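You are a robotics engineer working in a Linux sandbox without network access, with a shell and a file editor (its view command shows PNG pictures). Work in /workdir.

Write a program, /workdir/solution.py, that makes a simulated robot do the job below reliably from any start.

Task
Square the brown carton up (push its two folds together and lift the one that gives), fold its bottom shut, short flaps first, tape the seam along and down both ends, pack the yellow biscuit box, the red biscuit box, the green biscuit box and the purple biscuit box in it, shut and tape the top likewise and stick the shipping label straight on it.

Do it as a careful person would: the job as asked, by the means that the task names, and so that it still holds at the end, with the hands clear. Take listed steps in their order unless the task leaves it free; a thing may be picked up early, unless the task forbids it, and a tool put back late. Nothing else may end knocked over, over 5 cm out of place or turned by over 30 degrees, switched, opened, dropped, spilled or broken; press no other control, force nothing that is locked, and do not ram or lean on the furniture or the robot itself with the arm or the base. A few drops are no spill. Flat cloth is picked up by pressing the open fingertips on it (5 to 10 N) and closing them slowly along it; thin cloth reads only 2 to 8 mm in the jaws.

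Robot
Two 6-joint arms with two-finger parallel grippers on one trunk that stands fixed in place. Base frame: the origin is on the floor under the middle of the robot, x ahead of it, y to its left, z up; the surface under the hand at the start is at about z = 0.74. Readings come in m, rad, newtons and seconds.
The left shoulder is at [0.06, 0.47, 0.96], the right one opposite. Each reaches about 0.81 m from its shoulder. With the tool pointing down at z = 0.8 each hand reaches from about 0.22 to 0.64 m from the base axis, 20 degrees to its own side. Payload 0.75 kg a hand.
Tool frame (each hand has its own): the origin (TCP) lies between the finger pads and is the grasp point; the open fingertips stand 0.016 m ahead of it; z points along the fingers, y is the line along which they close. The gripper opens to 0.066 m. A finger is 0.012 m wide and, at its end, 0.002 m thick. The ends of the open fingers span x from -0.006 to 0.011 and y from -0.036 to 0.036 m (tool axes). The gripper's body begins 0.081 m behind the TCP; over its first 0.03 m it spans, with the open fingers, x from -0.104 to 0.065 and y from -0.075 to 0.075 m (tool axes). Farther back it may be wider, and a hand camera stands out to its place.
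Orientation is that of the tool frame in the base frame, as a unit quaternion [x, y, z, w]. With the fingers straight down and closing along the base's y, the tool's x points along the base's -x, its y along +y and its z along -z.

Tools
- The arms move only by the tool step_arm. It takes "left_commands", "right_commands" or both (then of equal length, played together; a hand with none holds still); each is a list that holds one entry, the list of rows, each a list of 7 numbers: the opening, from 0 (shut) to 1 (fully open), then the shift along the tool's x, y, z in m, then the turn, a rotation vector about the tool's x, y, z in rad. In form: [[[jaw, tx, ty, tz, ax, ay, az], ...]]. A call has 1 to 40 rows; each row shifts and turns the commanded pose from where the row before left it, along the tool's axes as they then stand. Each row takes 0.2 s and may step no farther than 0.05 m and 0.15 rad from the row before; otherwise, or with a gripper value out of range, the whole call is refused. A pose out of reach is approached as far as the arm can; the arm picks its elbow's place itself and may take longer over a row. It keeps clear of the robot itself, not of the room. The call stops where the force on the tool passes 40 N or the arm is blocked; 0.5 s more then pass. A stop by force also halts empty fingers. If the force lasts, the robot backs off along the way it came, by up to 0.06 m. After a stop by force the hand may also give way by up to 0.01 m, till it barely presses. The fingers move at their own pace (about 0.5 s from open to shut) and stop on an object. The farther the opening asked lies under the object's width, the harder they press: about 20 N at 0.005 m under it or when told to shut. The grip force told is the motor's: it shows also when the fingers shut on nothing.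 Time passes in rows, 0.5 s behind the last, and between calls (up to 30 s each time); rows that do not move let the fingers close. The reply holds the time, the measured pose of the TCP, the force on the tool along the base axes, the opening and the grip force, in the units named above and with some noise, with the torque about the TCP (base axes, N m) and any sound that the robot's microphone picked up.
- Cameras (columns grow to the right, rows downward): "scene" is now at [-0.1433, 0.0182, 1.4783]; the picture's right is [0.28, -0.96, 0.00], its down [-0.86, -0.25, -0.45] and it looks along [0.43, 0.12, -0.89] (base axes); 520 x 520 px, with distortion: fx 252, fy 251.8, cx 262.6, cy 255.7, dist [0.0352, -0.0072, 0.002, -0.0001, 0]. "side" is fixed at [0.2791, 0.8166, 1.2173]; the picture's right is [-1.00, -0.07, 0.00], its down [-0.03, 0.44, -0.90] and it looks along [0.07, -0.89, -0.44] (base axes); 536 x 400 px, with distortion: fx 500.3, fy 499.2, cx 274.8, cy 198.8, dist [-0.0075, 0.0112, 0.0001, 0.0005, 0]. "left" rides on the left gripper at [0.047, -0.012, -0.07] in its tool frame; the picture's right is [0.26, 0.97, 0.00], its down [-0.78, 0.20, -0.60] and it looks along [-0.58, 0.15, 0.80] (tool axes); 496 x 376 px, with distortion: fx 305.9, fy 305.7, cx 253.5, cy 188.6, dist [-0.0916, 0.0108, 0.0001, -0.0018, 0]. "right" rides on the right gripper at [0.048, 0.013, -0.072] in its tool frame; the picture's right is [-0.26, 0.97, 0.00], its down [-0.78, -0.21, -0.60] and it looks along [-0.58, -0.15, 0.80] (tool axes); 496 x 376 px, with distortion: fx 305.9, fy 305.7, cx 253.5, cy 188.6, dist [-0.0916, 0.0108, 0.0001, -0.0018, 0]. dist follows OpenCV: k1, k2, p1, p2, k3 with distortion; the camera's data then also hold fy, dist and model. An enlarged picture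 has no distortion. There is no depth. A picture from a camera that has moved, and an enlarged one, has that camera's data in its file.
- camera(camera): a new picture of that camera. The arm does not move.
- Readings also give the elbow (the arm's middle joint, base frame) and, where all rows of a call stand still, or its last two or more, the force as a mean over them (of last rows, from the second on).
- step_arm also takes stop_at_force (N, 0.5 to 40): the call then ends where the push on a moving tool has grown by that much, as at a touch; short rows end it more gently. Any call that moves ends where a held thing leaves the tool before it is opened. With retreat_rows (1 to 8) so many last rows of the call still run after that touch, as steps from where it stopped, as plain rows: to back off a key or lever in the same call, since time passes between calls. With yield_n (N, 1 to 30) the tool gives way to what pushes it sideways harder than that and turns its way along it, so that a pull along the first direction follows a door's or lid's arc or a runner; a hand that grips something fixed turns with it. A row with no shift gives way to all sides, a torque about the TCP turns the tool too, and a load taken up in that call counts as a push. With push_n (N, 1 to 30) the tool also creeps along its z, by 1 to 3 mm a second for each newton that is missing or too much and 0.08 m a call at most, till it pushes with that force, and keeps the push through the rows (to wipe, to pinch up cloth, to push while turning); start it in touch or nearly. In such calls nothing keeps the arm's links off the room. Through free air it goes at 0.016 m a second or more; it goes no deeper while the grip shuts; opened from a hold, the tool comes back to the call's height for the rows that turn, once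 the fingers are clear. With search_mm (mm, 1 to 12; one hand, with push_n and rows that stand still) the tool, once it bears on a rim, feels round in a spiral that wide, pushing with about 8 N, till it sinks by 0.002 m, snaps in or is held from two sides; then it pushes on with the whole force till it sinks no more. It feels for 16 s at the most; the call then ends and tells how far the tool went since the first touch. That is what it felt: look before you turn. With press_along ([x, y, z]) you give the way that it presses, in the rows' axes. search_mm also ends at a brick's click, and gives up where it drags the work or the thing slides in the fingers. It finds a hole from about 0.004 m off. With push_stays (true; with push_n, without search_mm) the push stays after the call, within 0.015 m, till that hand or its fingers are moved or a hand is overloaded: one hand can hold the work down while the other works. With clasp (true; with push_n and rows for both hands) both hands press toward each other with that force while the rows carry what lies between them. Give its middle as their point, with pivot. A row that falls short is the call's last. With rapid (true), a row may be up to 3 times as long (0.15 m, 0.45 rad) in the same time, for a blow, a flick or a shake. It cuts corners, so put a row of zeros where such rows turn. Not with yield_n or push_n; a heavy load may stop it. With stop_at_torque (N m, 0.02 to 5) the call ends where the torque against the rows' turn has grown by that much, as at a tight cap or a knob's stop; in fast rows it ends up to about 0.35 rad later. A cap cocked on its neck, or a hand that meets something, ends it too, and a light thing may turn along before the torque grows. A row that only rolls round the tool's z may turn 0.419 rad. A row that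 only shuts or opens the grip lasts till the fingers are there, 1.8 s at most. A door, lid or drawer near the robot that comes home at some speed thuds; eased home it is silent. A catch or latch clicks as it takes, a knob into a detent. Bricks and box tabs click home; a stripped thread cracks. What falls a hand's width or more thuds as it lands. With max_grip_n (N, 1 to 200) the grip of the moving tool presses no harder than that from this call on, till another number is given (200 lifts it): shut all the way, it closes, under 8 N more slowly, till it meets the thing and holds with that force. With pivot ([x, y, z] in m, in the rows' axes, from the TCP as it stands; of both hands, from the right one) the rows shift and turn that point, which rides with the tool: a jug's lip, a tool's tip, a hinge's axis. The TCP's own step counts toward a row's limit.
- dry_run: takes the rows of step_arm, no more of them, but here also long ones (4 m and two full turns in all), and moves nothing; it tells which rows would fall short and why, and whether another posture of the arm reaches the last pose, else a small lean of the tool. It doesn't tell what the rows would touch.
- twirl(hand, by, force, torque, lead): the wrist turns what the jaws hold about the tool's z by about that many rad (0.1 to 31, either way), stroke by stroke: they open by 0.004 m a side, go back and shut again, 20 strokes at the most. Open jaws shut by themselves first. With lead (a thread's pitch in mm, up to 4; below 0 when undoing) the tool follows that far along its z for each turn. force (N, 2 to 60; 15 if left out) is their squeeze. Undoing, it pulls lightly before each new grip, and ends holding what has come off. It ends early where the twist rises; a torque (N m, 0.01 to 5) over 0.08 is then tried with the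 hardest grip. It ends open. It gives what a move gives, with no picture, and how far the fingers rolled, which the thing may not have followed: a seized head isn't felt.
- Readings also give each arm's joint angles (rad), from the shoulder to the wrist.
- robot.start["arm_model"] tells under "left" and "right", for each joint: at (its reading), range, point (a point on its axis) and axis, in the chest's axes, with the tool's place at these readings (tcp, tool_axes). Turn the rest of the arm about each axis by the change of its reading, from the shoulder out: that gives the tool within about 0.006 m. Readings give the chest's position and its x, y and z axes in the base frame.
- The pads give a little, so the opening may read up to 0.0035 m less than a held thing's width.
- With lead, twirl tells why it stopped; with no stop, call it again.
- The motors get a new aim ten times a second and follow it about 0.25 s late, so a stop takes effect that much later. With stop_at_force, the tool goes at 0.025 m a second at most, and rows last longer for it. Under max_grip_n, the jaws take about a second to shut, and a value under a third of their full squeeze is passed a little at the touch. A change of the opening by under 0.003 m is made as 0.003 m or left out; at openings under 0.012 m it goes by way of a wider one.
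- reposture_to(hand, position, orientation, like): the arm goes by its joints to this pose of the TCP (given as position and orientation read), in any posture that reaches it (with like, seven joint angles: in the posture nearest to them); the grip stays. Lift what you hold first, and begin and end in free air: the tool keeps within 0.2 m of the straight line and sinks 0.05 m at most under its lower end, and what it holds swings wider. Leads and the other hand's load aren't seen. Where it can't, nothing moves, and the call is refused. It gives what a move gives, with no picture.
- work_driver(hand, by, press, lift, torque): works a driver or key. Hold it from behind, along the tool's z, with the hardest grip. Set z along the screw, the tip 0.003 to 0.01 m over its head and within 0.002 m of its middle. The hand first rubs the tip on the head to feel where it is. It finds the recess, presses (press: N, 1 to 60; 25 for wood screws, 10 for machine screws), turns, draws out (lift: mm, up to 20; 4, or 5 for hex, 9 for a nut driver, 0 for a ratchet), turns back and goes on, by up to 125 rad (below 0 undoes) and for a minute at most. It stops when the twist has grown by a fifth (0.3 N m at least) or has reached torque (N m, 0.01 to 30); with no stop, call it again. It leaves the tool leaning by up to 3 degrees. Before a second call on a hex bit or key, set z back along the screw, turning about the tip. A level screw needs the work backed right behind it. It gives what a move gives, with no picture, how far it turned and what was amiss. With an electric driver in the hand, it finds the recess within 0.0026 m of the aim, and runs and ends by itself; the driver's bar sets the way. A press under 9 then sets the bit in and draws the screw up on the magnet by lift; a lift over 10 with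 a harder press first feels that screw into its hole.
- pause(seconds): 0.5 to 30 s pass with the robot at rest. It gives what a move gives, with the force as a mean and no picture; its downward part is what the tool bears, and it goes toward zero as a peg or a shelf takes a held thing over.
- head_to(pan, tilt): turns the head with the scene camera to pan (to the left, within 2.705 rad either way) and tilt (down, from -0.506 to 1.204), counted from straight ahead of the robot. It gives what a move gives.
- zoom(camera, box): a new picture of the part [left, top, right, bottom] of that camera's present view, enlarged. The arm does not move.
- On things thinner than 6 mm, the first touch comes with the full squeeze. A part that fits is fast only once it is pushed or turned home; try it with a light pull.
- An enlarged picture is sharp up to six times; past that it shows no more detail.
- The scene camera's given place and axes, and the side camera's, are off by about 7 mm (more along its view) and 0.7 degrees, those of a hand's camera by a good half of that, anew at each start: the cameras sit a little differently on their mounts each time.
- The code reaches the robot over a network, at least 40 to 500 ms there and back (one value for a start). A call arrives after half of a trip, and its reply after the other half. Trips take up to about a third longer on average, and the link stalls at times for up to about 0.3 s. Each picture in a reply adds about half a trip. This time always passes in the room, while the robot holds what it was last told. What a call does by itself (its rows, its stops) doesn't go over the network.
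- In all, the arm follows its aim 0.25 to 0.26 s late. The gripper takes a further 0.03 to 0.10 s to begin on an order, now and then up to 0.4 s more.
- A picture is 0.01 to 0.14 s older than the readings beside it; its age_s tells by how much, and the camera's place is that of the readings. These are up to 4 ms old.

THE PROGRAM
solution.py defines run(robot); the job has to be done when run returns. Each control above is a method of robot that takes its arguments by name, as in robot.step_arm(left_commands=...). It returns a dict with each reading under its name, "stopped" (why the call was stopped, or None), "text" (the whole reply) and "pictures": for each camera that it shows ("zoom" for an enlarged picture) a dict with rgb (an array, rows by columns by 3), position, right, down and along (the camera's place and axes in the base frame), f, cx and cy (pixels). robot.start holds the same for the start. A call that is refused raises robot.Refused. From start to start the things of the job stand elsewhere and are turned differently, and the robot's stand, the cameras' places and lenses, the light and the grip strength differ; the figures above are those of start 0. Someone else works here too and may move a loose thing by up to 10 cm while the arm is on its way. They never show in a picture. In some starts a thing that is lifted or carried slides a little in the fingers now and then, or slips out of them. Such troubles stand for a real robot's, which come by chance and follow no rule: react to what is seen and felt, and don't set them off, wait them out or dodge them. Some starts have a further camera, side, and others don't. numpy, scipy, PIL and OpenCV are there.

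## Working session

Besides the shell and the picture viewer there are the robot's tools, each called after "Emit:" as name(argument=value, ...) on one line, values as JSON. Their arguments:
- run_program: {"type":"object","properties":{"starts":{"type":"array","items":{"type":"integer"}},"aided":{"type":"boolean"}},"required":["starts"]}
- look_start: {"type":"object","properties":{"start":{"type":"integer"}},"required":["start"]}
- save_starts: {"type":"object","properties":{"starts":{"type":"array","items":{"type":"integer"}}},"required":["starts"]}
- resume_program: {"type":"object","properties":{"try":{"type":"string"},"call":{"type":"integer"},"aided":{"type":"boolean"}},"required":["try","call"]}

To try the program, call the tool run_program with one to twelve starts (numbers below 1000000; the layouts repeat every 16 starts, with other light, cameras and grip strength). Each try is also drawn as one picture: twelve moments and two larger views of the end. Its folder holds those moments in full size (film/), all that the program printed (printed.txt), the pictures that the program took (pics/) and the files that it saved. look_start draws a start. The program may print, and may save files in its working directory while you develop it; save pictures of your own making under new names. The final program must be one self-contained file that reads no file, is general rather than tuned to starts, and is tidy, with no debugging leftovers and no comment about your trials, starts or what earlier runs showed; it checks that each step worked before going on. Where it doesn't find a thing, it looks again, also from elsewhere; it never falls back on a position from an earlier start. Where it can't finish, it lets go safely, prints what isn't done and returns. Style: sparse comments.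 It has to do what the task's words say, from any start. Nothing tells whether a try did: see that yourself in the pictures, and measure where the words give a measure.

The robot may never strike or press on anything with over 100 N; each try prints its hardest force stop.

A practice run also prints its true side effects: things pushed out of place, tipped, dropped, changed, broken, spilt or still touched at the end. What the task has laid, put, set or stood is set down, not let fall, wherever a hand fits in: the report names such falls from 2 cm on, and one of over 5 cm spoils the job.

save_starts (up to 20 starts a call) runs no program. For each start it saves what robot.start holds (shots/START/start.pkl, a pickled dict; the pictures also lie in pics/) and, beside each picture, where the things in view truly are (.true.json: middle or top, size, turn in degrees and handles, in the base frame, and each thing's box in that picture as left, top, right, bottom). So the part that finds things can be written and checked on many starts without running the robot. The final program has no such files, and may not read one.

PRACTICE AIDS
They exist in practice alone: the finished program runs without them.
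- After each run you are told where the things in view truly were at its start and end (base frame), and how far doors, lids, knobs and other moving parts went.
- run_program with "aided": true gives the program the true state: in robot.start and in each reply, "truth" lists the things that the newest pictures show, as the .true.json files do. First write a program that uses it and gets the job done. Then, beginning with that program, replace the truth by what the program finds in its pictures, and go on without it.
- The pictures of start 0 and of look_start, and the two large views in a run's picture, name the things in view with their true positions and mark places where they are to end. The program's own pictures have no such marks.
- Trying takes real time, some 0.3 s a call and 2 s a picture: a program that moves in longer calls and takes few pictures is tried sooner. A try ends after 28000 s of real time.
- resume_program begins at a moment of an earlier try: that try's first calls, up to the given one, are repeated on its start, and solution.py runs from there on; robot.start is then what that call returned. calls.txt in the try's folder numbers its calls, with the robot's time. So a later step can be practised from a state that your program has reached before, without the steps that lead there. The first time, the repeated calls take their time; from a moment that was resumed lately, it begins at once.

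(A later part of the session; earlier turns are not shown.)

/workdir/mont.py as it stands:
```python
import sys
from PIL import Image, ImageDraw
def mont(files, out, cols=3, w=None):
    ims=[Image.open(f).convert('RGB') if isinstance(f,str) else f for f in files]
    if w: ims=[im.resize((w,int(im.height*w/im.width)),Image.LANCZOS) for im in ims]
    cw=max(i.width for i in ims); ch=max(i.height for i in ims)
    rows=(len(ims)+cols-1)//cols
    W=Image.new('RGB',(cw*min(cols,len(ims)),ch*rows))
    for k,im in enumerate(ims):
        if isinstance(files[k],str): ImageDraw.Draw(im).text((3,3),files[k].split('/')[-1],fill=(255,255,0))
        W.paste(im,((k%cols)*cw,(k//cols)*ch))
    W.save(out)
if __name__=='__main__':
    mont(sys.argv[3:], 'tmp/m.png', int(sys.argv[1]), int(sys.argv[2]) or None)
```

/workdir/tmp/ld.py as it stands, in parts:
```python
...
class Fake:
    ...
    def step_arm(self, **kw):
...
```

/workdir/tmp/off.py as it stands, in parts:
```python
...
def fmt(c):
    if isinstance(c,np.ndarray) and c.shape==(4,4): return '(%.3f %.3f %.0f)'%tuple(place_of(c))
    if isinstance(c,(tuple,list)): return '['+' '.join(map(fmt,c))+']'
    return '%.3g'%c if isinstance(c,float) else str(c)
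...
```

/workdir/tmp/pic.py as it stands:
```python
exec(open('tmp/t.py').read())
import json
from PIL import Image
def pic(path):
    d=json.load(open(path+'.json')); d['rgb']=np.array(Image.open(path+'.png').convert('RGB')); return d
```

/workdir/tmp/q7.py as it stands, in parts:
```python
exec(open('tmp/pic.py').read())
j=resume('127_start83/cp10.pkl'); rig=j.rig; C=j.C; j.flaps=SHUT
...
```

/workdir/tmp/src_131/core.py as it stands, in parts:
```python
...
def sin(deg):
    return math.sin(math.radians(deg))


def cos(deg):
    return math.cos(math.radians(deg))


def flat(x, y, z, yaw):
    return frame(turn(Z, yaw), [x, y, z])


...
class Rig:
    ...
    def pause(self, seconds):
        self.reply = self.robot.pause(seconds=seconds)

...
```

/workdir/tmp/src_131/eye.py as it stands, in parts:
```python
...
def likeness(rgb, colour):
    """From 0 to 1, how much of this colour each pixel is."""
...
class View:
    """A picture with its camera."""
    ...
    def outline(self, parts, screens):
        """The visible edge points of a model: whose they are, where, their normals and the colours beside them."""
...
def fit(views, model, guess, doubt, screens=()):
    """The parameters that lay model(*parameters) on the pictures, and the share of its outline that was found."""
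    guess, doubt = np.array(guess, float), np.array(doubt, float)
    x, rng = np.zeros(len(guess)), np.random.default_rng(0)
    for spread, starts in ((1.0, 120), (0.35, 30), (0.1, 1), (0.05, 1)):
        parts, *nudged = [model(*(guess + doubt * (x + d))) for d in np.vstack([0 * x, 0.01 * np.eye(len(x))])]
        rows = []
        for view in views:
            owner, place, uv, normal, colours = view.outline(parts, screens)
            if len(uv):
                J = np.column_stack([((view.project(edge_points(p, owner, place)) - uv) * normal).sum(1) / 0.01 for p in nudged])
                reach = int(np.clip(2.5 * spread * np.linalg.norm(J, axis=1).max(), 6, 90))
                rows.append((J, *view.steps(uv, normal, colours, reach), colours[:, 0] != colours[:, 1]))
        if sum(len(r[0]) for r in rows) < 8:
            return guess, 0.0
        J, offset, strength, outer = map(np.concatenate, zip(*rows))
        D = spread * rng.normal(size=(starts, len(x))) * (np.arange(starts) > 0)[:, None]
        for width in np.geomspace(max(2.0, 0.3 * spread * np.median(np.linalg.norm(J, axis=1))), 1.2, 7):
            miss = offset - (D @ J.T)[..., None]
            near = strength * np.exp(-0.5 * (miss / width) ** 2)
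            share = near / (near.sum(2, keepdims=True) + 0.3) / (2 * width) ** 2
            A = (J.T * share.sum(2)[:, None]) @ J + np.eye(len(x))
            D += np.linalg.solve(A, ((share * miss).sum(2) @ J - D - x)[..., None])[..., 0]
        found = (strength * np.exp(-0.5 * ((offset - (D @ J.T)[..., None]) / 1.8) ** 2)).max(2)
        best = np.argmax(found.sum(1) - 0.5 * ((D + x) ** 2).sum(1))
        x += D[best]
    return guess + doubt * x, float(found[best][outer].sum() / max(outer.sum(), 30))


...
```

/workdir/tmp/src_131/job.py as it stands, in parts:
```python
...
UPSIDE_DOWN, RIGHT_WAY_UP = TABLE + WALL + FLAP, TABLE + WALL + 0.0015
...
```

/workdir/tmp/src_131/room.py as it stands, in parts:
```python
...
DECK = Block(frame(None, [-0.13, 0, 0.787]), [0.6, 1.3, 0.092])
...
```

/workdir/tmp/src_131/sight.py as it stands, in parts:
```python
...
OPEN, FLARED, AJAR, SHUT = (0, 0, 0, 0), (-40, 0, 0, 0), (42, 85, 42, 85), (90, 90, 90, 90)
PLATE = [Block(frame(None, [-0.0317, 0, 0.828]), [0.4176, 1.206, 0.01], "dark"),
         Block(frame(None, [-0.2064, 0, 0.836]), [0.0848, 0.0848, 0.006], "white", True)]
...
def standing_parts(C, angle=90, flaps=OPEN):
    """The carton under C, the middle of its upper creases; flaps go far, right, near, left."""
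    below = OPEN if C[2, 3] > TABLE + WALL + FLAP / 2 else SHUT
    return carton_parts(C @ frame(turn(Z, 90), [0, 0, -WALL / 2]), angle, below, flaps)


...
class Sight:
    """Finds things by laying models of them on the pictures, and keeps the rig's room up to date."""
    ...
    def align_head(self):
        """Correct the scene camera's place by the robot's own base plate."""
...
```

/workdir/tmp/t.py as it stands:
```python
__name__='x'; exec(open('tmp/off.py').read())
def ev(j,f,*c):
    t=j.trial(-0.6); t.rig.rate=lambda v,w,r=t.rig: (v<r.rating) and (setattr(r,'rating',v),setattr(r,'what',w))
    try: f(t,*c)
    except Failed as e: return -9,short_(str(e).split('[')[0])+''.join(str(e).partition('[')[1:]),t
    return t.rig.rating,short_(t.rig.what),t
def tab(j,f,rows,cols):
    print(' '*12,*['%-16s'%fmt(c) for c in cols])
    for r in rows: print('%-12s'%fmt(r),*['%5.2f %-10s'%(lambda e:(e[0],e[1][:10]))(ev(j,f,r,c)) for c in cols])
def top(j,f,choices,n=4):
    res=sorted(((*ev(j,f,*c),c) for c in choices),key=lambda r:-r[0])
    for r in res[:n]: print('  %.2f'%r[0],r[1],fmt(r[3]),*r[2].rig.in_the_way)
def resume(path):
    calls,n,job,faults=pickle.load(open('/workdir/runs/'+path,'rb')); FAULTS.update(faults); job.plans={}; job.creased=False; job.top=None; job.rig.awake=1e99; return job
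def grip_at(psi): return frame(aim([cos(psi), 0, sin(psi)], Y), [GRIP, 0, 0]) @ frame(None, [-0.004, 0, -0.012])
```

```bash
cd /workdir; cat tmp/off.py | head -60; cat > tmp/rp.py <<'EOF'
exec(open('tmp/pic.py').read())
import glob, os
class Tape:
    """replays pictures of a run"""
    def __init__(s, run):
        s.dir=f'runs/{run}/pics/'; s.files=sorted(f[:-4] for f in glob.glob(s.dir+'*.png')); s.k=0; s.hold=None
        s.start={'pictures':{h:pic(s.dir+'000_'+h) for h in ('left','right','scene')}}
        s.files=[f for f in s.files if not os.path.basename(f).startswith('000')]
    def head_to(s,**k): pass
    def nxt(s,kind):
        if s.hold: return pic(s.hold)
        while not s.files[s.k].endswith(kind): s.k+=1
        s.k+=1; return pic(s.files[s.k-1])
    def camera(s,camera): return {'pictures':{camera:s.nxt(camera)}}
    def zoom(s,**k): return {'pictures':{'zoom':s.nxt('zoom')}}
def sight_of(run):
    s=Sight.__new__(Sight); s.robot=t=Tape(run); s.grey={}; s.seen={}; s.last={}
    s.screens=lambda *b:[DECK,PLATE[0]]
    sc=[f for f in t.files if f.endswith('scene')]
    t.k=t.files.index(sc[-1]) if len(sc)==1 else 0
    s.align_head(); return s
def view_of(s,n): return View(pic(s.robot.dir+f'{n:03d}_zoom'),s.fix,s.grey['scene'])
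def draw(v,parts,out):
    im=np.clip(v.rgb*110,0,255).astype(np.uint8).copy()
    for u,w in v.outline(parts,[DECK,PLATE[0]])[2]: cv2.circle(im,(int(round(u)),int(round(w))),1,(0,255,255),-1)
    cv2.imwrite(out,im[...,::-1])
EOF
cat > tmp/r1.py <<'EOF'
exec(open('tmp/rp.py').read())
s=sight_of('131_start98'); print(s.grey)
z=RIGHT_WAY_UP
model=lambda x,y,yaw,a,*f: standing_parts(flat(x,y,z,yaw),a,f)
for n in (682,707,709,736,738,758):
    v=view_of(s,n)
    for f in ((-42,0,0,0),(-42,85,0,85),(0,85,0,85),AJAR):
        x,sh=fit([v],model,[0.28,-0.012,1,90,*f],[0.012,0.012,4,2,8,8,8,8],[DECK,PLATE[0]])
        print(n,f,fmt(x),'%.2f'%sh)
v=view_of(s,707); hsv=cv2.cvtColor(v.rgb,cv2.COLOR_RGB2HSV)
print(v.rgb.shape)
L=likeness(v.rgb,'card'); cv2.imwrite('tmp/a.png',np.hstack([np.clip(v.rgb*110,0,255)[...,::-1],np.dstack([L*255]*3)]).astype(np.uint8))
raw=pic(s.robot.dir+'707_zoom')['rgb']; k=len(raw)/380
for p in ((190,95),(130,165),(190,215),(190,245),(330,150),(60,200),(250,40)):
    u,w=int(p[0]*k),int(p[1]*k); print(p,raw[w-3:w+3,u-3:u+3].mean((0,1)).round(),hsv[w-3:w+3,u-3:u+3].mean((0,1)).round(2))
EOF
python3 tmp/r1.py
```

```text
# think the whole job through on the layouts: python3 tmp/off.py [-v] 0 1 2
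exec(open('tmp/ld.py').read()); exec(open('tmp/lays.py').read())
import time,os
Rig.enter=_enter
V='-v' in sys.argv
def short_(w): return w.replace('left','L').replace('right','R').replace(' hand','').replace(' and ','/').replace('the ','').replace(' cannot','!').replace('gun ','').replace(' ','')[:14]
_rate=Rehearsal.rate
def rate(s,v,what):
    if v<s.rating: s.what=what
    _rate(s,v,what)
Rehearsal.rate=rate; Rehearsal.what=''
def fmt(c):
    if isinstance(c,np.ndarray) and c.shape==(4,4): return '(%.3f %.3f %.0f)'%tuple(place_of(c))
    if isinstance(c,(tuple,list)): return '['+' '.join(map(fmt,c))+']'
    return '%.3g'%c if isinstance(c,float) else str(c)
def setup(s):
    L=layout(s); _,rig=fake(); rig.room=room_of(L)
    for n in BISCUITS: rig.room[n].colour=n
    for h in HANDS: rig.arms[h].rebase(PARK[h],postures(h,PARK[h])[0])
    class S: seen={'gun':[],**{n:[rig.room[n]] for n in BISCUITS}}; last={'gun':[*at(L['gun'],ROLL)[:2],yaw_of(L['gun'])],'feeder':place_of(rig.room['label'].T),**{n:np.array([*place_of(rig.room[n].T),0]) for n in BISCUITS}}
    rig.awake=1e99; j=Job(rig,S); j.C=L['flat']; j.G=L['gun']; j=j.trial(-0.6); j.rig.rate=lambda v,w,r=j.rig: (v<r.rating) and (setattr(r,'rating',v),setattr(r,'what',w))
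    return j
def note(self,*w):
    if self is TOP[0] and (w[0].startswith(('rated','aside','packing'))) and V: print('    ',*map(fmt,w))
    elif self is TOP[0] and w[0]=='aside': print('aside',w[1],end=' ')
Moves.note=note; TOP=[None]
Foresight.contents=lambda s,C: {n for n in BISCUITS if n not in s.rig.room}
Foresight.between_fingers=lambda s,h,b: b
Foresight.whiteness=lambda s,*a: float('label' not in s.rig.room)
Rehearsal.opening=lambda s,h: 0.05
from collections import Counter as Cnt
WHY=Cnt(); _fi=Failed.__init__
def fi(self,m):
    _fi(self,m); f=sys._getframe(1); names=[]
    while f: names.append(f.f_code.co_name); f=f.f_back
    mv=[n for n in names if n in vars(Moves) and n not in ('both','enter_both','roll','poise','choose','perform','plan','rating','park','jaws')]
    if 'for it' not in m: WHY[(mv or ['-'])[0]+':'+short_(m.replace('no room: ','').split('[')[0].split(' its')[0])]+=1
Failed.__init__=fi
if __name__=='__main__':
  for s in [int(a) for a in sys.argv[1:] if a.isdigit()]:
    j=TOP[0]=setup(s); work=list(WORK.items())[1:]; print('==',s,end='\n' if V else ' ')
    for n,(name,step) in enumerate(work):
        if n>=int(os.environ.get('TO',99)): break
        t0=time.time(); j.rig.rating=1; j.rig.what=''; j.rig.in_the_way=set(); WHY.clear()
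        try:
            if n==0 and 'TO' not in os.environ: j.make_room(*[w[1] for w in work[:7]])
            step(j)
        except Failed as e: print(name,'FAILED',e,WHY.most_common(6)); break
        if V and j.rig.rating<0.7: print('    why',WHY.most_common(5))
        print(f'{step.__name__} {j.rig.rating:.2f}',short_(j.rig.what),*j.rig.in_the_way,f'{time.time()-t0:.0f}s',end='\n' if V else ' | ',flush=True)
    print()
{'scene': array([188.075, 159.625, 138.986], dtype=float32)}
682 (-42, 0, 0, 0) [  0.281  -0.009   1.374  89.342 -45.468   0.043  -2.386   0.258] 0.47
682 (-42, 85, 0, 85) [  0.282  -0.009   1.632  89.712 -45.047  86.355  -5.494  86.735] 0.24
682 (0, 85, 0, 85) [ 0.28  -0.006  3.427 87.803 11.103 82.231 -6.106 81.521] 0.35
682 (42, 85, 42, 85) [ 0.279 -0.011  1.329 91.353 35.196 86.132 36.048 80.697] 0.29
707 (-42, 0, 0, 0) [  0.281  -0.009   1.689  89.53  -42.179  14.132  -1.794   9.548] 0.52
707 (-42, 85, 0, 85) [  0.281  -0.009   1.794  89.716 -42.346  77.778  -1.733  80.315] 0.51
707 (0, 85, 0, 85) [ 0.278 -0.009  1.945 90.018 -2.829 78.873  0.653 78.261] 0.53
707 (42, 85, 42, 85) [ 0.278 -0.009  1.871 89.985 34.74  79.932 45.759 77.531] 0.51
709 (-42, 0, 0, 0) [  0.281  -0.009   1.634  89.54  -42.052  13.647  -1.894   9.664] 0.53
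709 (-42, 85, 0, 85) [  0.281  -0.009   1.796  89.671 -42.555  85.195  -1.448  80.017] 0.52
709 (0, 85, 0, 85) [ 0.278 -0.009  1.862 89.897 -3.312 78.496  0.953 79.036] 0.53
709 (42, 85, 42, 85) [ 0.278 -0.009  1.705 89.685 37.336 80.55  40.256 78.218] 0.64
736 (-42, 0, 0, 0) [  0.284  -0.01    2.844  89.581 -42.002  15.093  -3.052   8.952] 0.50
736 (-42, 85, 0, 85) [  0.284  -0.01    2.859  89.603 -42.549  77.768  -2.829  79.668] 0.48
736 (0, 85, 0, 85) [ 0.281 -0.01   3.187 89.93  -1.733 77.867 -0.621 78.87 ] 0.54
736 (42, 85, 42, 85) [ 0.281 -0.01   3.05  89.866 37.454 79.04  41.635 76.856] 0.61
738 (-42, 0, 0, 0) [  0.284  -0.01    3.042  89.593 -41.961  15.119  -3.077   8.708] 0.51
738 (-42, 85, 0, 85) [  0.284  -0.01    3.058  89.758 -42.615  79.435  -3.06   78.218] 0.49
738 (0, 85, 0, 85) [ 0.282 -0.01   3.378 89.746 -0.957 84.411 -1.483 80.76 ] 0.51
738 (42, 85, 42, 85) [ 0.281 -0.01   2.968 89.784 37.553 78.096 40.071 76.14 ] 0.61
758 (-42, 0, 0, 0) [  0.284  -0.01    2.902  89.572 -41.678  14.899  -2.897   8.903] 0.51
758 (-42, 85, 0, 85) [  0.284  -0.01    2.978  89.693 -42.511  77.744  -2.697  81.719] 0.49
758 (0, 85, 0, 85) [ 0.281 -0.01   3.2   89.936 -1.174 77.926 -0.506 79.818] 0.53
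758 (42, 85, 42, 85) [ 0.281 -0.01   2.974 89.791 37.384 80.096 39.119 77.614] 0.63
(520, 520, 3)
(190, 95) [255. 202. 139.] [44.9   0.26  1.35]
(130, 165) [255. 183. 119.] [35.06  0.37  1.35]
(190, 215) [216. 148.  93.] [32.24  0.42  1.15]
(190, 245) [128.  85.  54.] [30.24  0.43  0.68]
(330, 150) [254. 220. 194.] [204.76   0.03   1.4 ]
(60, 200) [253. 219. 193.] [205.49   0.03   1.39]
(250, 40) [249. 212. 184.] [168.99   0.01   1.33]
```

View /workdir/tmp/a.png

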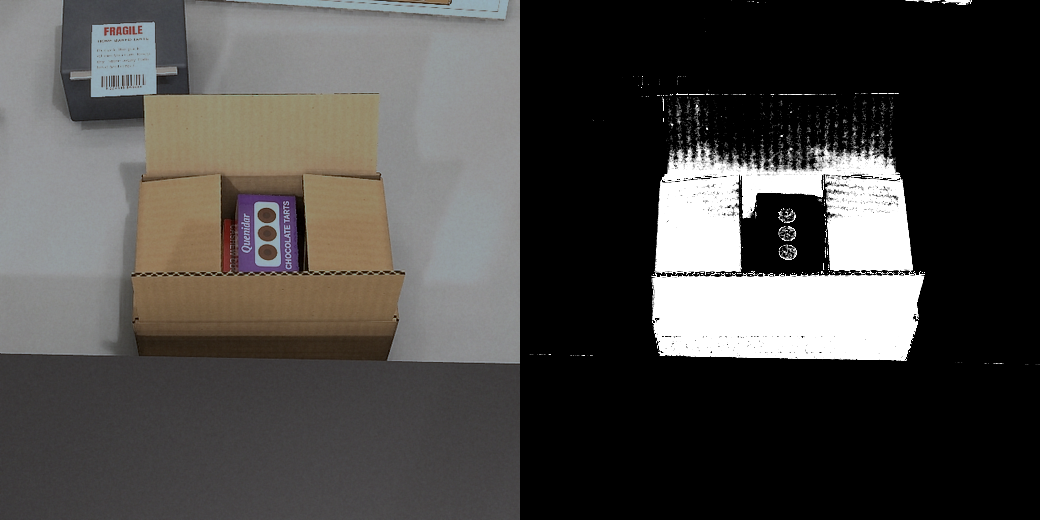

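```bash
cd /workdir; cat > solution.py <<'EOF'
def run(robot):
    r = robot.zoom(camera="scene", box=[190, 130, 370, 310])
    print([(t["name"], t.get("centre"), t.get("now")) for t in r.get("truth", []) if t["name"] in ("brown carton",)])
    print({k: r[k] for k in ("left_position", "right_position") if k in r})
EOF
sed -n 268,284p runs/131_start101/calls.txt
```

```text
268 434.8 s pause
269 436.0 s zoom
270 438.2 s step_arm
271 441.8 s step_arm
272 445.3 s step_arm
273 445.4 s zoom
274 447.1 s step_arm
275 448.2 s step_arm
276 449.3 s step_arm
277 450.3 s step_arm
278 453.6 s step_arm
279 484.2 s pause
280 504.8 s pause
281 507.3 s step_arm
282 511.6 s step_arm
283 515.6 s step_arm
284 515.8 s zoom
```

Emit:
resume_program(try="131_start101", call=277, aided=true)

```text
start 101: the program ran to its end; ended at 451 s after 1 calls; force stops 0; side effects: none; picture: runs/132_start101/film.png
truly, at the start (base frame, m): brown carton middle [0.33, -0.098, 0.742], turned -90.0 degrees; yellow biscuit box middle [0.515, -0.037, 0.756], turned 2.0 degrees; brown carton inside top [0.29, -0.098, 0.811], turned -90.0 degrees; red biscuit box middle [0.515, -0.121, 0.756], turned -1.0 degrees; green biscuit box middle [0.515, -0.205, 0.756], turned 1.0 degrees; purple biscuit box middle [0.498, -0.303, 0.756], turned 60.0 degrees; shipping label middle [0.433, 0.1, 0.815], turned -90.0 degrees; red tape gun middle [0.383, -0.427, 0.769], turned 0.0 degrees; brown carton back top flap middle [0.41, -0.232, 0.75], turned to 0.0 degrees (shut 90.0, open 0.0); brown carton right wall middle [0.33, -0.265, 0.744], turned to 2.0 degrees (shut 90.0, open 0.0); brown carton back wall middle [0.33, -0.232, 0.75], turned to 178.0 degrees (shut 90.0, open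 0.0); brown carton left bottom flap middle [0.254, -0.065, 0.748], turned to 0.0 degrees (shut 90.0, open 0.0); chocolate tart middle [0.283, 0.237, 0.759], turned -90.0 degrees; brown carton left wall middle [0.33, -0.065, 0.748], turned to 2.0 degrees (shut 90.0, open 0.0); label feeder middle [0.471, 0.1, 0.777], turned -90.0 degrees; cashew cookie middle [0.341, 0.237, 0.759], turned 4.0 degrees
truly, at the end (base frame, m): brown carton middle [0.223, -0.024, 0.854], turned -91.0 degrees; yellow biscuit box middle [0.515, -0.037, 0.756], turned 2.0 degrees; brown carton inside top [0.293, -0.026, 0.894], turned -91.0 degrees; red biscuit box middle [0.515, -0.121, 0.756], turned -1.0 degrees; green biscuit box middle [0.515, -0.205, 0.756], turned 1.0 degrees; purple biscuit box middle [0.498, -0.303, 0.756], turned 60.0 degrees; shipping label middle [0.433, 0.1, 0.815], turned -90.0 degrees; brown carton left bottom flap middle [0.295, 0.075, 0.93], turned to 0.2 degrees (shut 90.0, open 0.0); brown carton right bottom flap middle [0.29, -0.127, 0.93], turned to 1.4 degrees (shut 90.0, open 0.0); brown carton right wall middle [0.291, -0.128, 0.854], turned to 89.7 degrees (shut 90.0, open 0.0); brown carton left wall middle [0.295, 0.076, 0.854], turned to 89.7 degrees (shut 90.0, open 0.0); brown carton back bottom flap middle [0.36, -0.028, 0.934], turned to 3.0 degrees (shut 90.0, open 0.0); brown carton front bottom flap middle [0.224, -0.024, 0.934], turned to 0.8 degrees (shut 90.0, open 0.0); brown carton back wall middle [0.362, -0.028, 0.854], turned to 90.3 degrees (shut 90.0, open 0.0); brown carton right top flap middle [0.29, -0.128, 0.778], turned to -0.0 degrees (shut 90.0, open 0.0); brown carton left top flap middle [0.295, 0.076, 0.778], turned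 to 0.0 degrees (shut 90.0, open 0.0)
truly, parts that move: brown carton back top flap turns from 90 (shut) to 0 (open) degrees: 0 at the start, -0.2 to 0 on the way, -0.1 at the end; brown carton right wall turns from 90 (shut) to 0 (open) degrees: 2 at the start, 2 to 135 on the way, 89.7 at the end; brown carton back wall turns from 90 (shut) to 0 (open) degrees: 178 at the start, 45 to 178 on the way, 90.3 at the end; brown carton left bottom flap turns from 90 (shut) to 0 (open) degrees: 0 at the start, -1.2 to 3.3 on the way, 0.2 at the end; brown carton left wall turns from 90 (shut) to 0 (open) degrees: 2 at the start, 2 to 135 on the way, 89.7 at the end; brown carton left top flap turns from 90 (shut) to 0 (open) degrees: 0 at the start, 0 to 0 on the way, 0 at the end; brown carton front top flap turns from 90 (shut) to 0 (open) degrees: 0 at the start, 0 to 1.9 on the way, 1.5 at the end; brown carton front bottom flap turns from 90 (shut) to 0 (open) degrees: 0 at the start, 0 to 5.7 on the way, 0.8 at the end
[('brown carton', [0.223, -0.024, 0.854], None)]
{}
```

Emit:
resume_program(try="131_start101", call=278, aided=true)

```text
start 101: the program ran to its end; ended at 454 s after 1 calls; force stops 0; side effects: parcel left bottom is still touched; parcel right bottom is still touched; picture: runs/133_start101/film.png
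truly, at the start (base frame, m): brown carton middle [0.33, -0.098, 0.742], turned -90.0 degrees; yellow biscuit box middle [0.515, -0.037, 0.756], turned 2.0 degrees; brown carton inside top [0.29, -0.098, 0.811], turned -90.0 degrees; red biscuit box middle [0.515, -0.121, 0.756], turned -1.0 degrees; green biscuit box middle [0.515, -0.205, 0.756], turned 1.0 degrees; purple biscuit box middle [0.498, -0.303, 0.756], turned 60.0 degrees; shipping label middle [0.433, 0.1, 0.815], turned -90.0 degrees; red tape gun middle [0.383, -0.427, 0.769], turned 0.0 degrees; brown carton back top flap middle [0.41, -0.232, 0.75], turned to 0.0 degrees (shut 90.0, open 0.0); brown carton right wall middle [0.33, -0.265, 0.744], turned to 2.0 degrees (shut 90.0, open 0.0); brown carton back wall middle [0.33, -0.232, 0.75], turned to 178.0 degrees (shut 90.0, open 0.0); brown carton left bottom flap middle [0.254, -0.065, 0.748], turned to 0.0 degrees (shut 90.0, open 0.0); chocolate tart middle [0.283, 0.237, 0.759], turned -90.0 degrees; brown carton left wall middle [0.33, -0.065, 0.748], turned to 2.0 degrees (shut 90.0, open 0.0); label feeder middle [0.471, 0.1, 0.777], turned -90.0 degrees; cashew cookie middle [0.341, 0.237, 0.759], turned 4.0 degrees
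truly, at the end (base frame, m): brown carton middle [0.227, -0.088, 0.854], turned -93.0 degrees; yellow biscuit box middle [0.515, -0.037, 0.756], turned 2.0 degrees; brown carton inside top [0.296, -0.092, 0.894], turned -93.0 degrees; red biscuit box middle [0.515, -0.121, 0.756], turned -1.0 degrees; green biscuit box middle [0.515, -0.205, 0.756], turned 1.0 degrees; purple biscuit box middle [0.498, -0.303, 0.756], turned 60.0 degrees; shipping label middle [0.433, 0.1, 0.815], turned -90.0 degrees; brown carton left wall middle [0.301, 0.01, 0.854], turned to 90.2 degrees (shut 90.0, open 0.0); brown carton left bottom flap middle [0.302, 0.016, 0.93], turned to -9.9 degrees (shut 90.0, open 0.0); brown carton back wall middle [0.365, -0.095, 0.854], turned to 89.8 degrees (shut 90.0, open 0.0); brown carton right bottom flap middle [0.292, -0.168, 0.919], turned to 46.5 degrees (shut 90.0, open 0.0); brown carton back bottom flap middle [0.364, -0.095, 0.934], turned to 1.9 degrees (shut 90.0, open 0.0); brown carton front bottom flap middle [0.226, -0.088, 0.934], turned to -1.4 degrees (shut 90.0, open 0.0); brown carton right wall middle [0.291, -0.193, 0.854], turned to 90.2 degrees (shut 90.0, open 0.0); brown carton left top flap middle [0.301, 0.01, 0.778], turned to 0.0 degrees (shut 90.0, open 0.0); brown carton back top flap middle [0.365, -0.095, 0.774], turned to 0.5 degrees (shut 90.0, open 0.0)
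truly, parts that move: brown carton back top flap turns from 90 (shut) to 0 (open) degrees: 0 at the start, 0 to 0.5 on the way, 0.5 at the end; brown carton right wall turns from 90 (shut) to 0 (open) degrees: 2 at the start, 2 to 90.2 on the way, 90.2 at the end; brown carton back wall turns from 90 (shut) to 0 (open) degrees: 178 at the start, 89.8 to 178 on the way, 89.8 at the end; brown carton left bottom flap turns from 90 (shut) to 0 (open) degrees: 0 at the start, -9.9 to 0.2 on the way, -9.9 at the end; brown carton left wall turns from 90 (shut) to 0 (open) degrees: 2 at the start, 2 to 90.2 on the way, 90.2 at the end; brown carton right bottom flap turns from 90 (shut) to 0 (open) degrees: 1.4 at the start, 1.4 to 46.5 on the way, 46.5 at the end; brown carton back bottom flap turns from 90 (shut) to 0 (open) degrees: 3 at the start, 1.9 to 3 on the way, 1.9 at the end; brown carton front bottom flap turns from 90 (shut) to 0 (open) degrees: 0.8 at the start, -1.4 to 0.8 on the way, -1.4 at the end
[('brown carton', [0.227, -0.088, 0.854], None)]
{}
```

```bash
cd /workdir; ls runs/133*/ runs/133*/pics runs/133*/film runs/132*/pics; python3 mont.py 2 600 runs/132_start101/pics/*zoom.png runs/133_start101/pics/*zoom.png
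```

```text
runs/132_start101/pics:
317_zoom.json
317_zoom.png

runs/133_start101/:
calls.txt
film
film.png
pics
printed.txt
solution.py

runs/133_start101/film:
00_449s.png
01_449s.png
02_449s.png
03_449s.png
04_449s.png
05_449s.png
06_454s.png
07_454s.png
08_454s.png
09_454s.png
10_454s.png
11_454s.png

runs/133_start101/pics:
319_zoom.json
319_zoom.png
```

View /workdir/tmp/m.png

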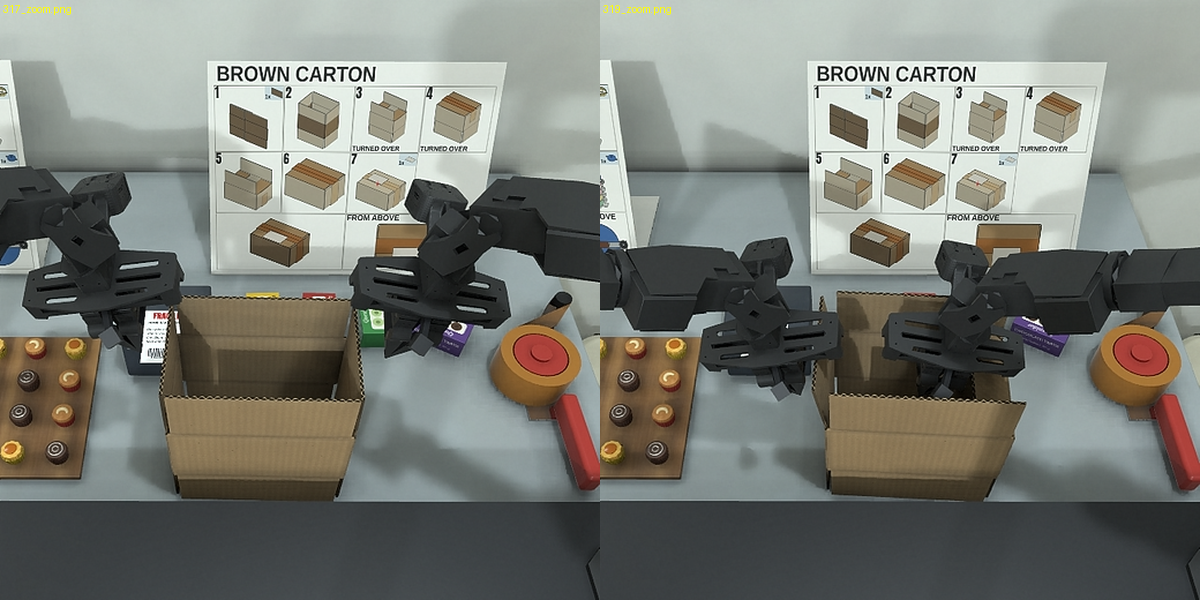

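```bash
cd /workdir; cat > solution.py <<'EOF'
import numpy as np
from scipy.spatial.transform import Rotation as Rot
def run(robot):
    r = robot.pause(seconds=0.5)
    R = {h: Rot.from_quat(r[h + "_orientation"]).as_matrix() for h in ("left", "right")}
    def p(s, a, rr): a = np.radians(a); return np.array([0, s * (-rr * np.sin(a)), rr * np.cos(a)])
    way = [(-30, .06), (-10, .056), (0, .054), (8, .052), (16, .05), (30, .046), (42, .046), (55, .046), (80, .046)]
    for a, b in zip(way, way[1:]):
        rows = {h + "_commands": [[[0, *(R[h].T @ (p(s, *b) - p(s, *a)) / 2), 0, 0, 0]] * 2] for h, s in (("left", 1), ("right", -1))}
        r = robot.step_arm(**rows)
        z = robot.zoom(camera="scene", box=[225, 165, 325, 265])
        t = {t["name"].replace("brown carton ", ""): t for t in z["truth"]}
        print(b, "L", np.round(r["left_position"], 4), "R", np.round(r["right_position"], 4), t.get("brown carton", {}).get("centre"), {k.split()[0]: v["now"] for k, v in t.items() if k.endswith("bottom flap")}, t.get("left wall", {}).get("now"))
EOF
```

```text
(no output)
```

Emit:
resume_program(try="131_start101", call=277, aided=true)

```text
start 101: the program ran to its end; ended at 462 s after 17 calls; force stops 0; side effects: none; picture: runs/134_start101/film.png
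truly, at the start (base frame, m): brown carton middle [0.33, -0.098, 0.742], turned -90.0 degrees; yellow biscuit box middle [0.515, -0.037, 0.756], turned 2.0 degrees; brown carton inside top [0.29, -0.098, 0.811], turned -90.0 degrees; red biscuit box middle [0.515, -0.121, 0.756], turned -1.0 degrees; green biscuit box middle [0.515, -0.205, 0.756], turned 1.0 degrees; purple biscuit box middle [0.498, -0.303, 0.756], turned 60.0 degrees; shipping label middle [0.433, 0.1, 0.815], turned -90.0 degrees; red tape gun middle [0.383, -0.427, 0.769], turned 0.0 degrees; brown carton back top flap middle [0.41, -0.232, 0.75], turned to 0.0 degrees (shut 90.0, open 0.0); brown carton right wall middle [0.33, -0.265, 0.744], turned to 2.0 degrees (shut 90.0, open 0.0); brown carton back wall middle [0.33, -0.232, 0.75], turned to 178.0 degrees (shut 90.0, open 0.0); brown carton left bottom flap middle [0.254, -0.065, 0.748], turned to 0.0 degrees (shut 90.0, open 0.0); chocolate tart middle [0.283, 0.237, 0.759], turned -90.0 degrees; brown carton left wall middle [0.33, -0.065, 0.748], turned to 2.0 degrees (shut 90.0, open 0.0); label feeder middle [0.471, 0.1, 0.777], turned -90.0 degrees; cashew cookie middle [0.341, 0.237, 0.759], turned 4.0 degrees
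truly, at the end (base frame, m): brown carton middle [0.231, -0.086, 0.854], turned -92.0 degrees; yellow biscuit box middle [0.515, -0.037, 0.756], turned 2.0 degrees; brown carton inside top [0.3, -0.089, 0.894], turned -92.0 degrees; red biscuit box middle [0.515, -0.121, 0.756], turned -1.0 degrees; green biscuit box middle [0.515, -0.205, 0.756], turned 1.0 degrees; purple biscuit box middle [0.498, -0.303, 0.756], turned 60.0 degrees; shipping label middle [0.433, 0.1, 0.815], turned -90.0 degrees; brown carton left bottom flap middle [0.303, 0.015, 0.93], turned to 0.7 degrees (shut 90.0, open 0.0); brown carton left wall middle [0.303, 0.015, 0.854], turned to 91.6 degrees (shut 90.0, open 0.0); brown carton back bottom flap middle [0.368, -0.087, 0.934], turned to 2.0 degrees (shut 90.0, open 0.0); brown carton front bottom flap middle [0.23, -0.086, 0.934], turned to -1.3 degrees (shut 90.0, open 0.0); brown carton right bottom flap middle [0.297, -0.167, 0.923], turned to 38.0 degrees (shut 90.0, open 0.0); brown carton back wall middle [0.369, -0.087, 0.854], turned to 88.4 degrees (shut 90.0, open 0.0); brown carton right wall middle [0.297, -0.188, 0.854], turned to 91.6 degrees (shut 90.0, open 0.0); brown carton left top flap middle [0.303, 0.015, 0.778], turned to 0.0 degrees (shut 90.0, open 0.0); brown carton back top flap middle [0.369, -0.087, 0.774], turned to 0.5 degrees (shut 90.0, open 0.0)
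truly, parts that move: brown carton back top flap turns from 90 (shut) to 0 (open) degrees: 0 at the start, 0 to 0.5 on the way, 0.5 at the end; brown carton right wall turns from 90 (shut) to 0 (open) degrees: 2 at the start, 2 to 94.6 on the way, 91.6 at the end; brown carton back wall turns from 90 (shut) to 0 (open) degrees: 178 at the start, 85.4 to 178 on the way, 88.4 at the end; brown carton left bottom flap turns from 90 (shut) to 0 (open) degrees: 0 at the start, 0 to 12.7 on the way, 0.7 at the end; brown carton left wall turns from 90 (shut) to 0 (open) degrees: 2 at the start, 2 to 94.6 on the way, 91.6 at the end; brown carton right bottom flap turns from 90 (shut) to 0 (open) degrees: 1.4 at the start, 1.4 to 72.6 on the way, 38 at the end; brown carton back bottom flap turns from 90 (shut) to 0 (open) degrees: 3 at the start, 2 to 3 on the way, 2 at the end; brown carton front bottom flap turns from 90 (shut) to 0 (open) degrees: 0.8 at the start, -1.3 to 0.8 on the way, -1.3 at the end
(-10, 0.056) L [0.3068 0.0885 0.9616] R [ 0.2983 -0.1459  0.962 ] [0.223, -0.024, 0.854] {'right': 1.4, 'left': 0.2, 'back': 3.0, 'front': 0.8} 89.7
(0, 0.054) L [0.3081 0.0786 0.9611] R [ 0.2988 -0.1362  0.9611] [0.224, -0.025, 0.854] {'right': 2.4, 'left': 2.4, 'back': 3.0, 'front': 0.8} 89.6
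(8, 0.052) L [0.3125 0.0782 0.9611] R [ 0.3033 -0.136   0.9608] [0.228, -0.025, 0.854] {'right': 2.8, 'left': 2.7, 'back': 3.0, 'front': 0.8} 89.6
(16, 0.05) L [0.3151 0.0713 0.9612] R [ 0.3034 -0.1283  0.9562] [0.229, -0.034, 0.854] {'right': 18.3, 'left': 2.6, 'back': 2.8, 'front': 0.7} 92.0
(30, 0.046) L [0.3204 0.063  0.9608] R [ 0.3041 -0.1205  0.9472] [0.233, -0.044, 0.854] {'right': 42.8, 'left': 2.4, 'back': 2.7, 'front': -0.7} 94.6
(42, 0.046) L [0.3152 0.0503 0.9469] R [ 0.3026 -0.1102  0.9417] [0.23, -0.046, 0.854] {'left': 12.3, 'right': 59.7, 'back': 2.0, 'front': -1.3} 92.9
(55, 0.046) L [0.3152 0.0474 0.9352] R [ 0.3028 -0.102   0.9341] [0.23, -0.05, 0.854] {'left': 12.7, 'right': 72.6, 'back': 2.0, 'front': -1.3} 92.3
(80, 0.046) L [0.3068 0.0327 0.9167] R [ 0.2995 -0.0888  0.918 ] [0.231, -0.086, 0.854] {'left': 0.7, 'back': 2.0, 'front': -1.3, 'right': 38.0} 91.6
```

```bash
cd /workdir; python3 mont.py 4 380 runs/134_start101/pics/*zoom.png; grep -h "see carton" runs/12[3-9]_start*/log.txt runs/11*_start*/log.txt 2>/dev/null | grep -E " (bb|fb)[0-9]( |$)" | wc -l;  grep -h "short over" runs/1[0-2]*_start*/log.txt | grep -v "t[0-9]" | sed 's/.*lag//' | head -50
```

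```text
0
 [-5 7 -6] [1 -8 -7] o 0.0 0.0 0.304 -0.019 -0 th90 lb142 rb142
 [-3 7 -8] [-2 -6 -9] o 0.0 0.0 0.309 -0.023 -1 th90 lb142 rb142
 [-1 6 -6] [-1 -8 -8] o 0.0 0.0 0.309 -0.025 -0 th89 lb142 rb142
 [-1 8 -8] [1 -8 -6] o 0.0 0.0 0.309 -0.008 -0 th89 lb142 rb142
 [-1 6 -9] [-1 -9 -9] o 0.0 0.0 0.306 -0.025 0 th90 lb142 rb142
 [-1 6 -6] [-2 -7 -8] o 0.0 0.0 0.309 -0.011 -2 th88 lb142 rb141
 [-2 8 -7] [-2 -8 -7] o 0.0 0.0 0.296 -0.022 1 th90 lb142 rb142
 [0 6 -10] [-0 -5 -10] o 0.0 0.0 0.308 -0.008 0 th89 lb142 rb142
 [-1 5 -6] [3 -9 -10] o 0.0 0.0 0.309 -0.028 0 th90 lb142 rb141
 [0 5 -6] [-2 -11 -11] o 0.0 0.0 0.307 -0.018 1 th86 lb143 rb141
 [-1 6 -9] [1 -7 -9] o 0.0 0.0 0.307 -0.024 -1 th91 lb142 rb142
 [-4 7 -8] [-6 -7 -9] o 0.0 0.0 0.297 -0.009 0 th89 lb142 rb142
```

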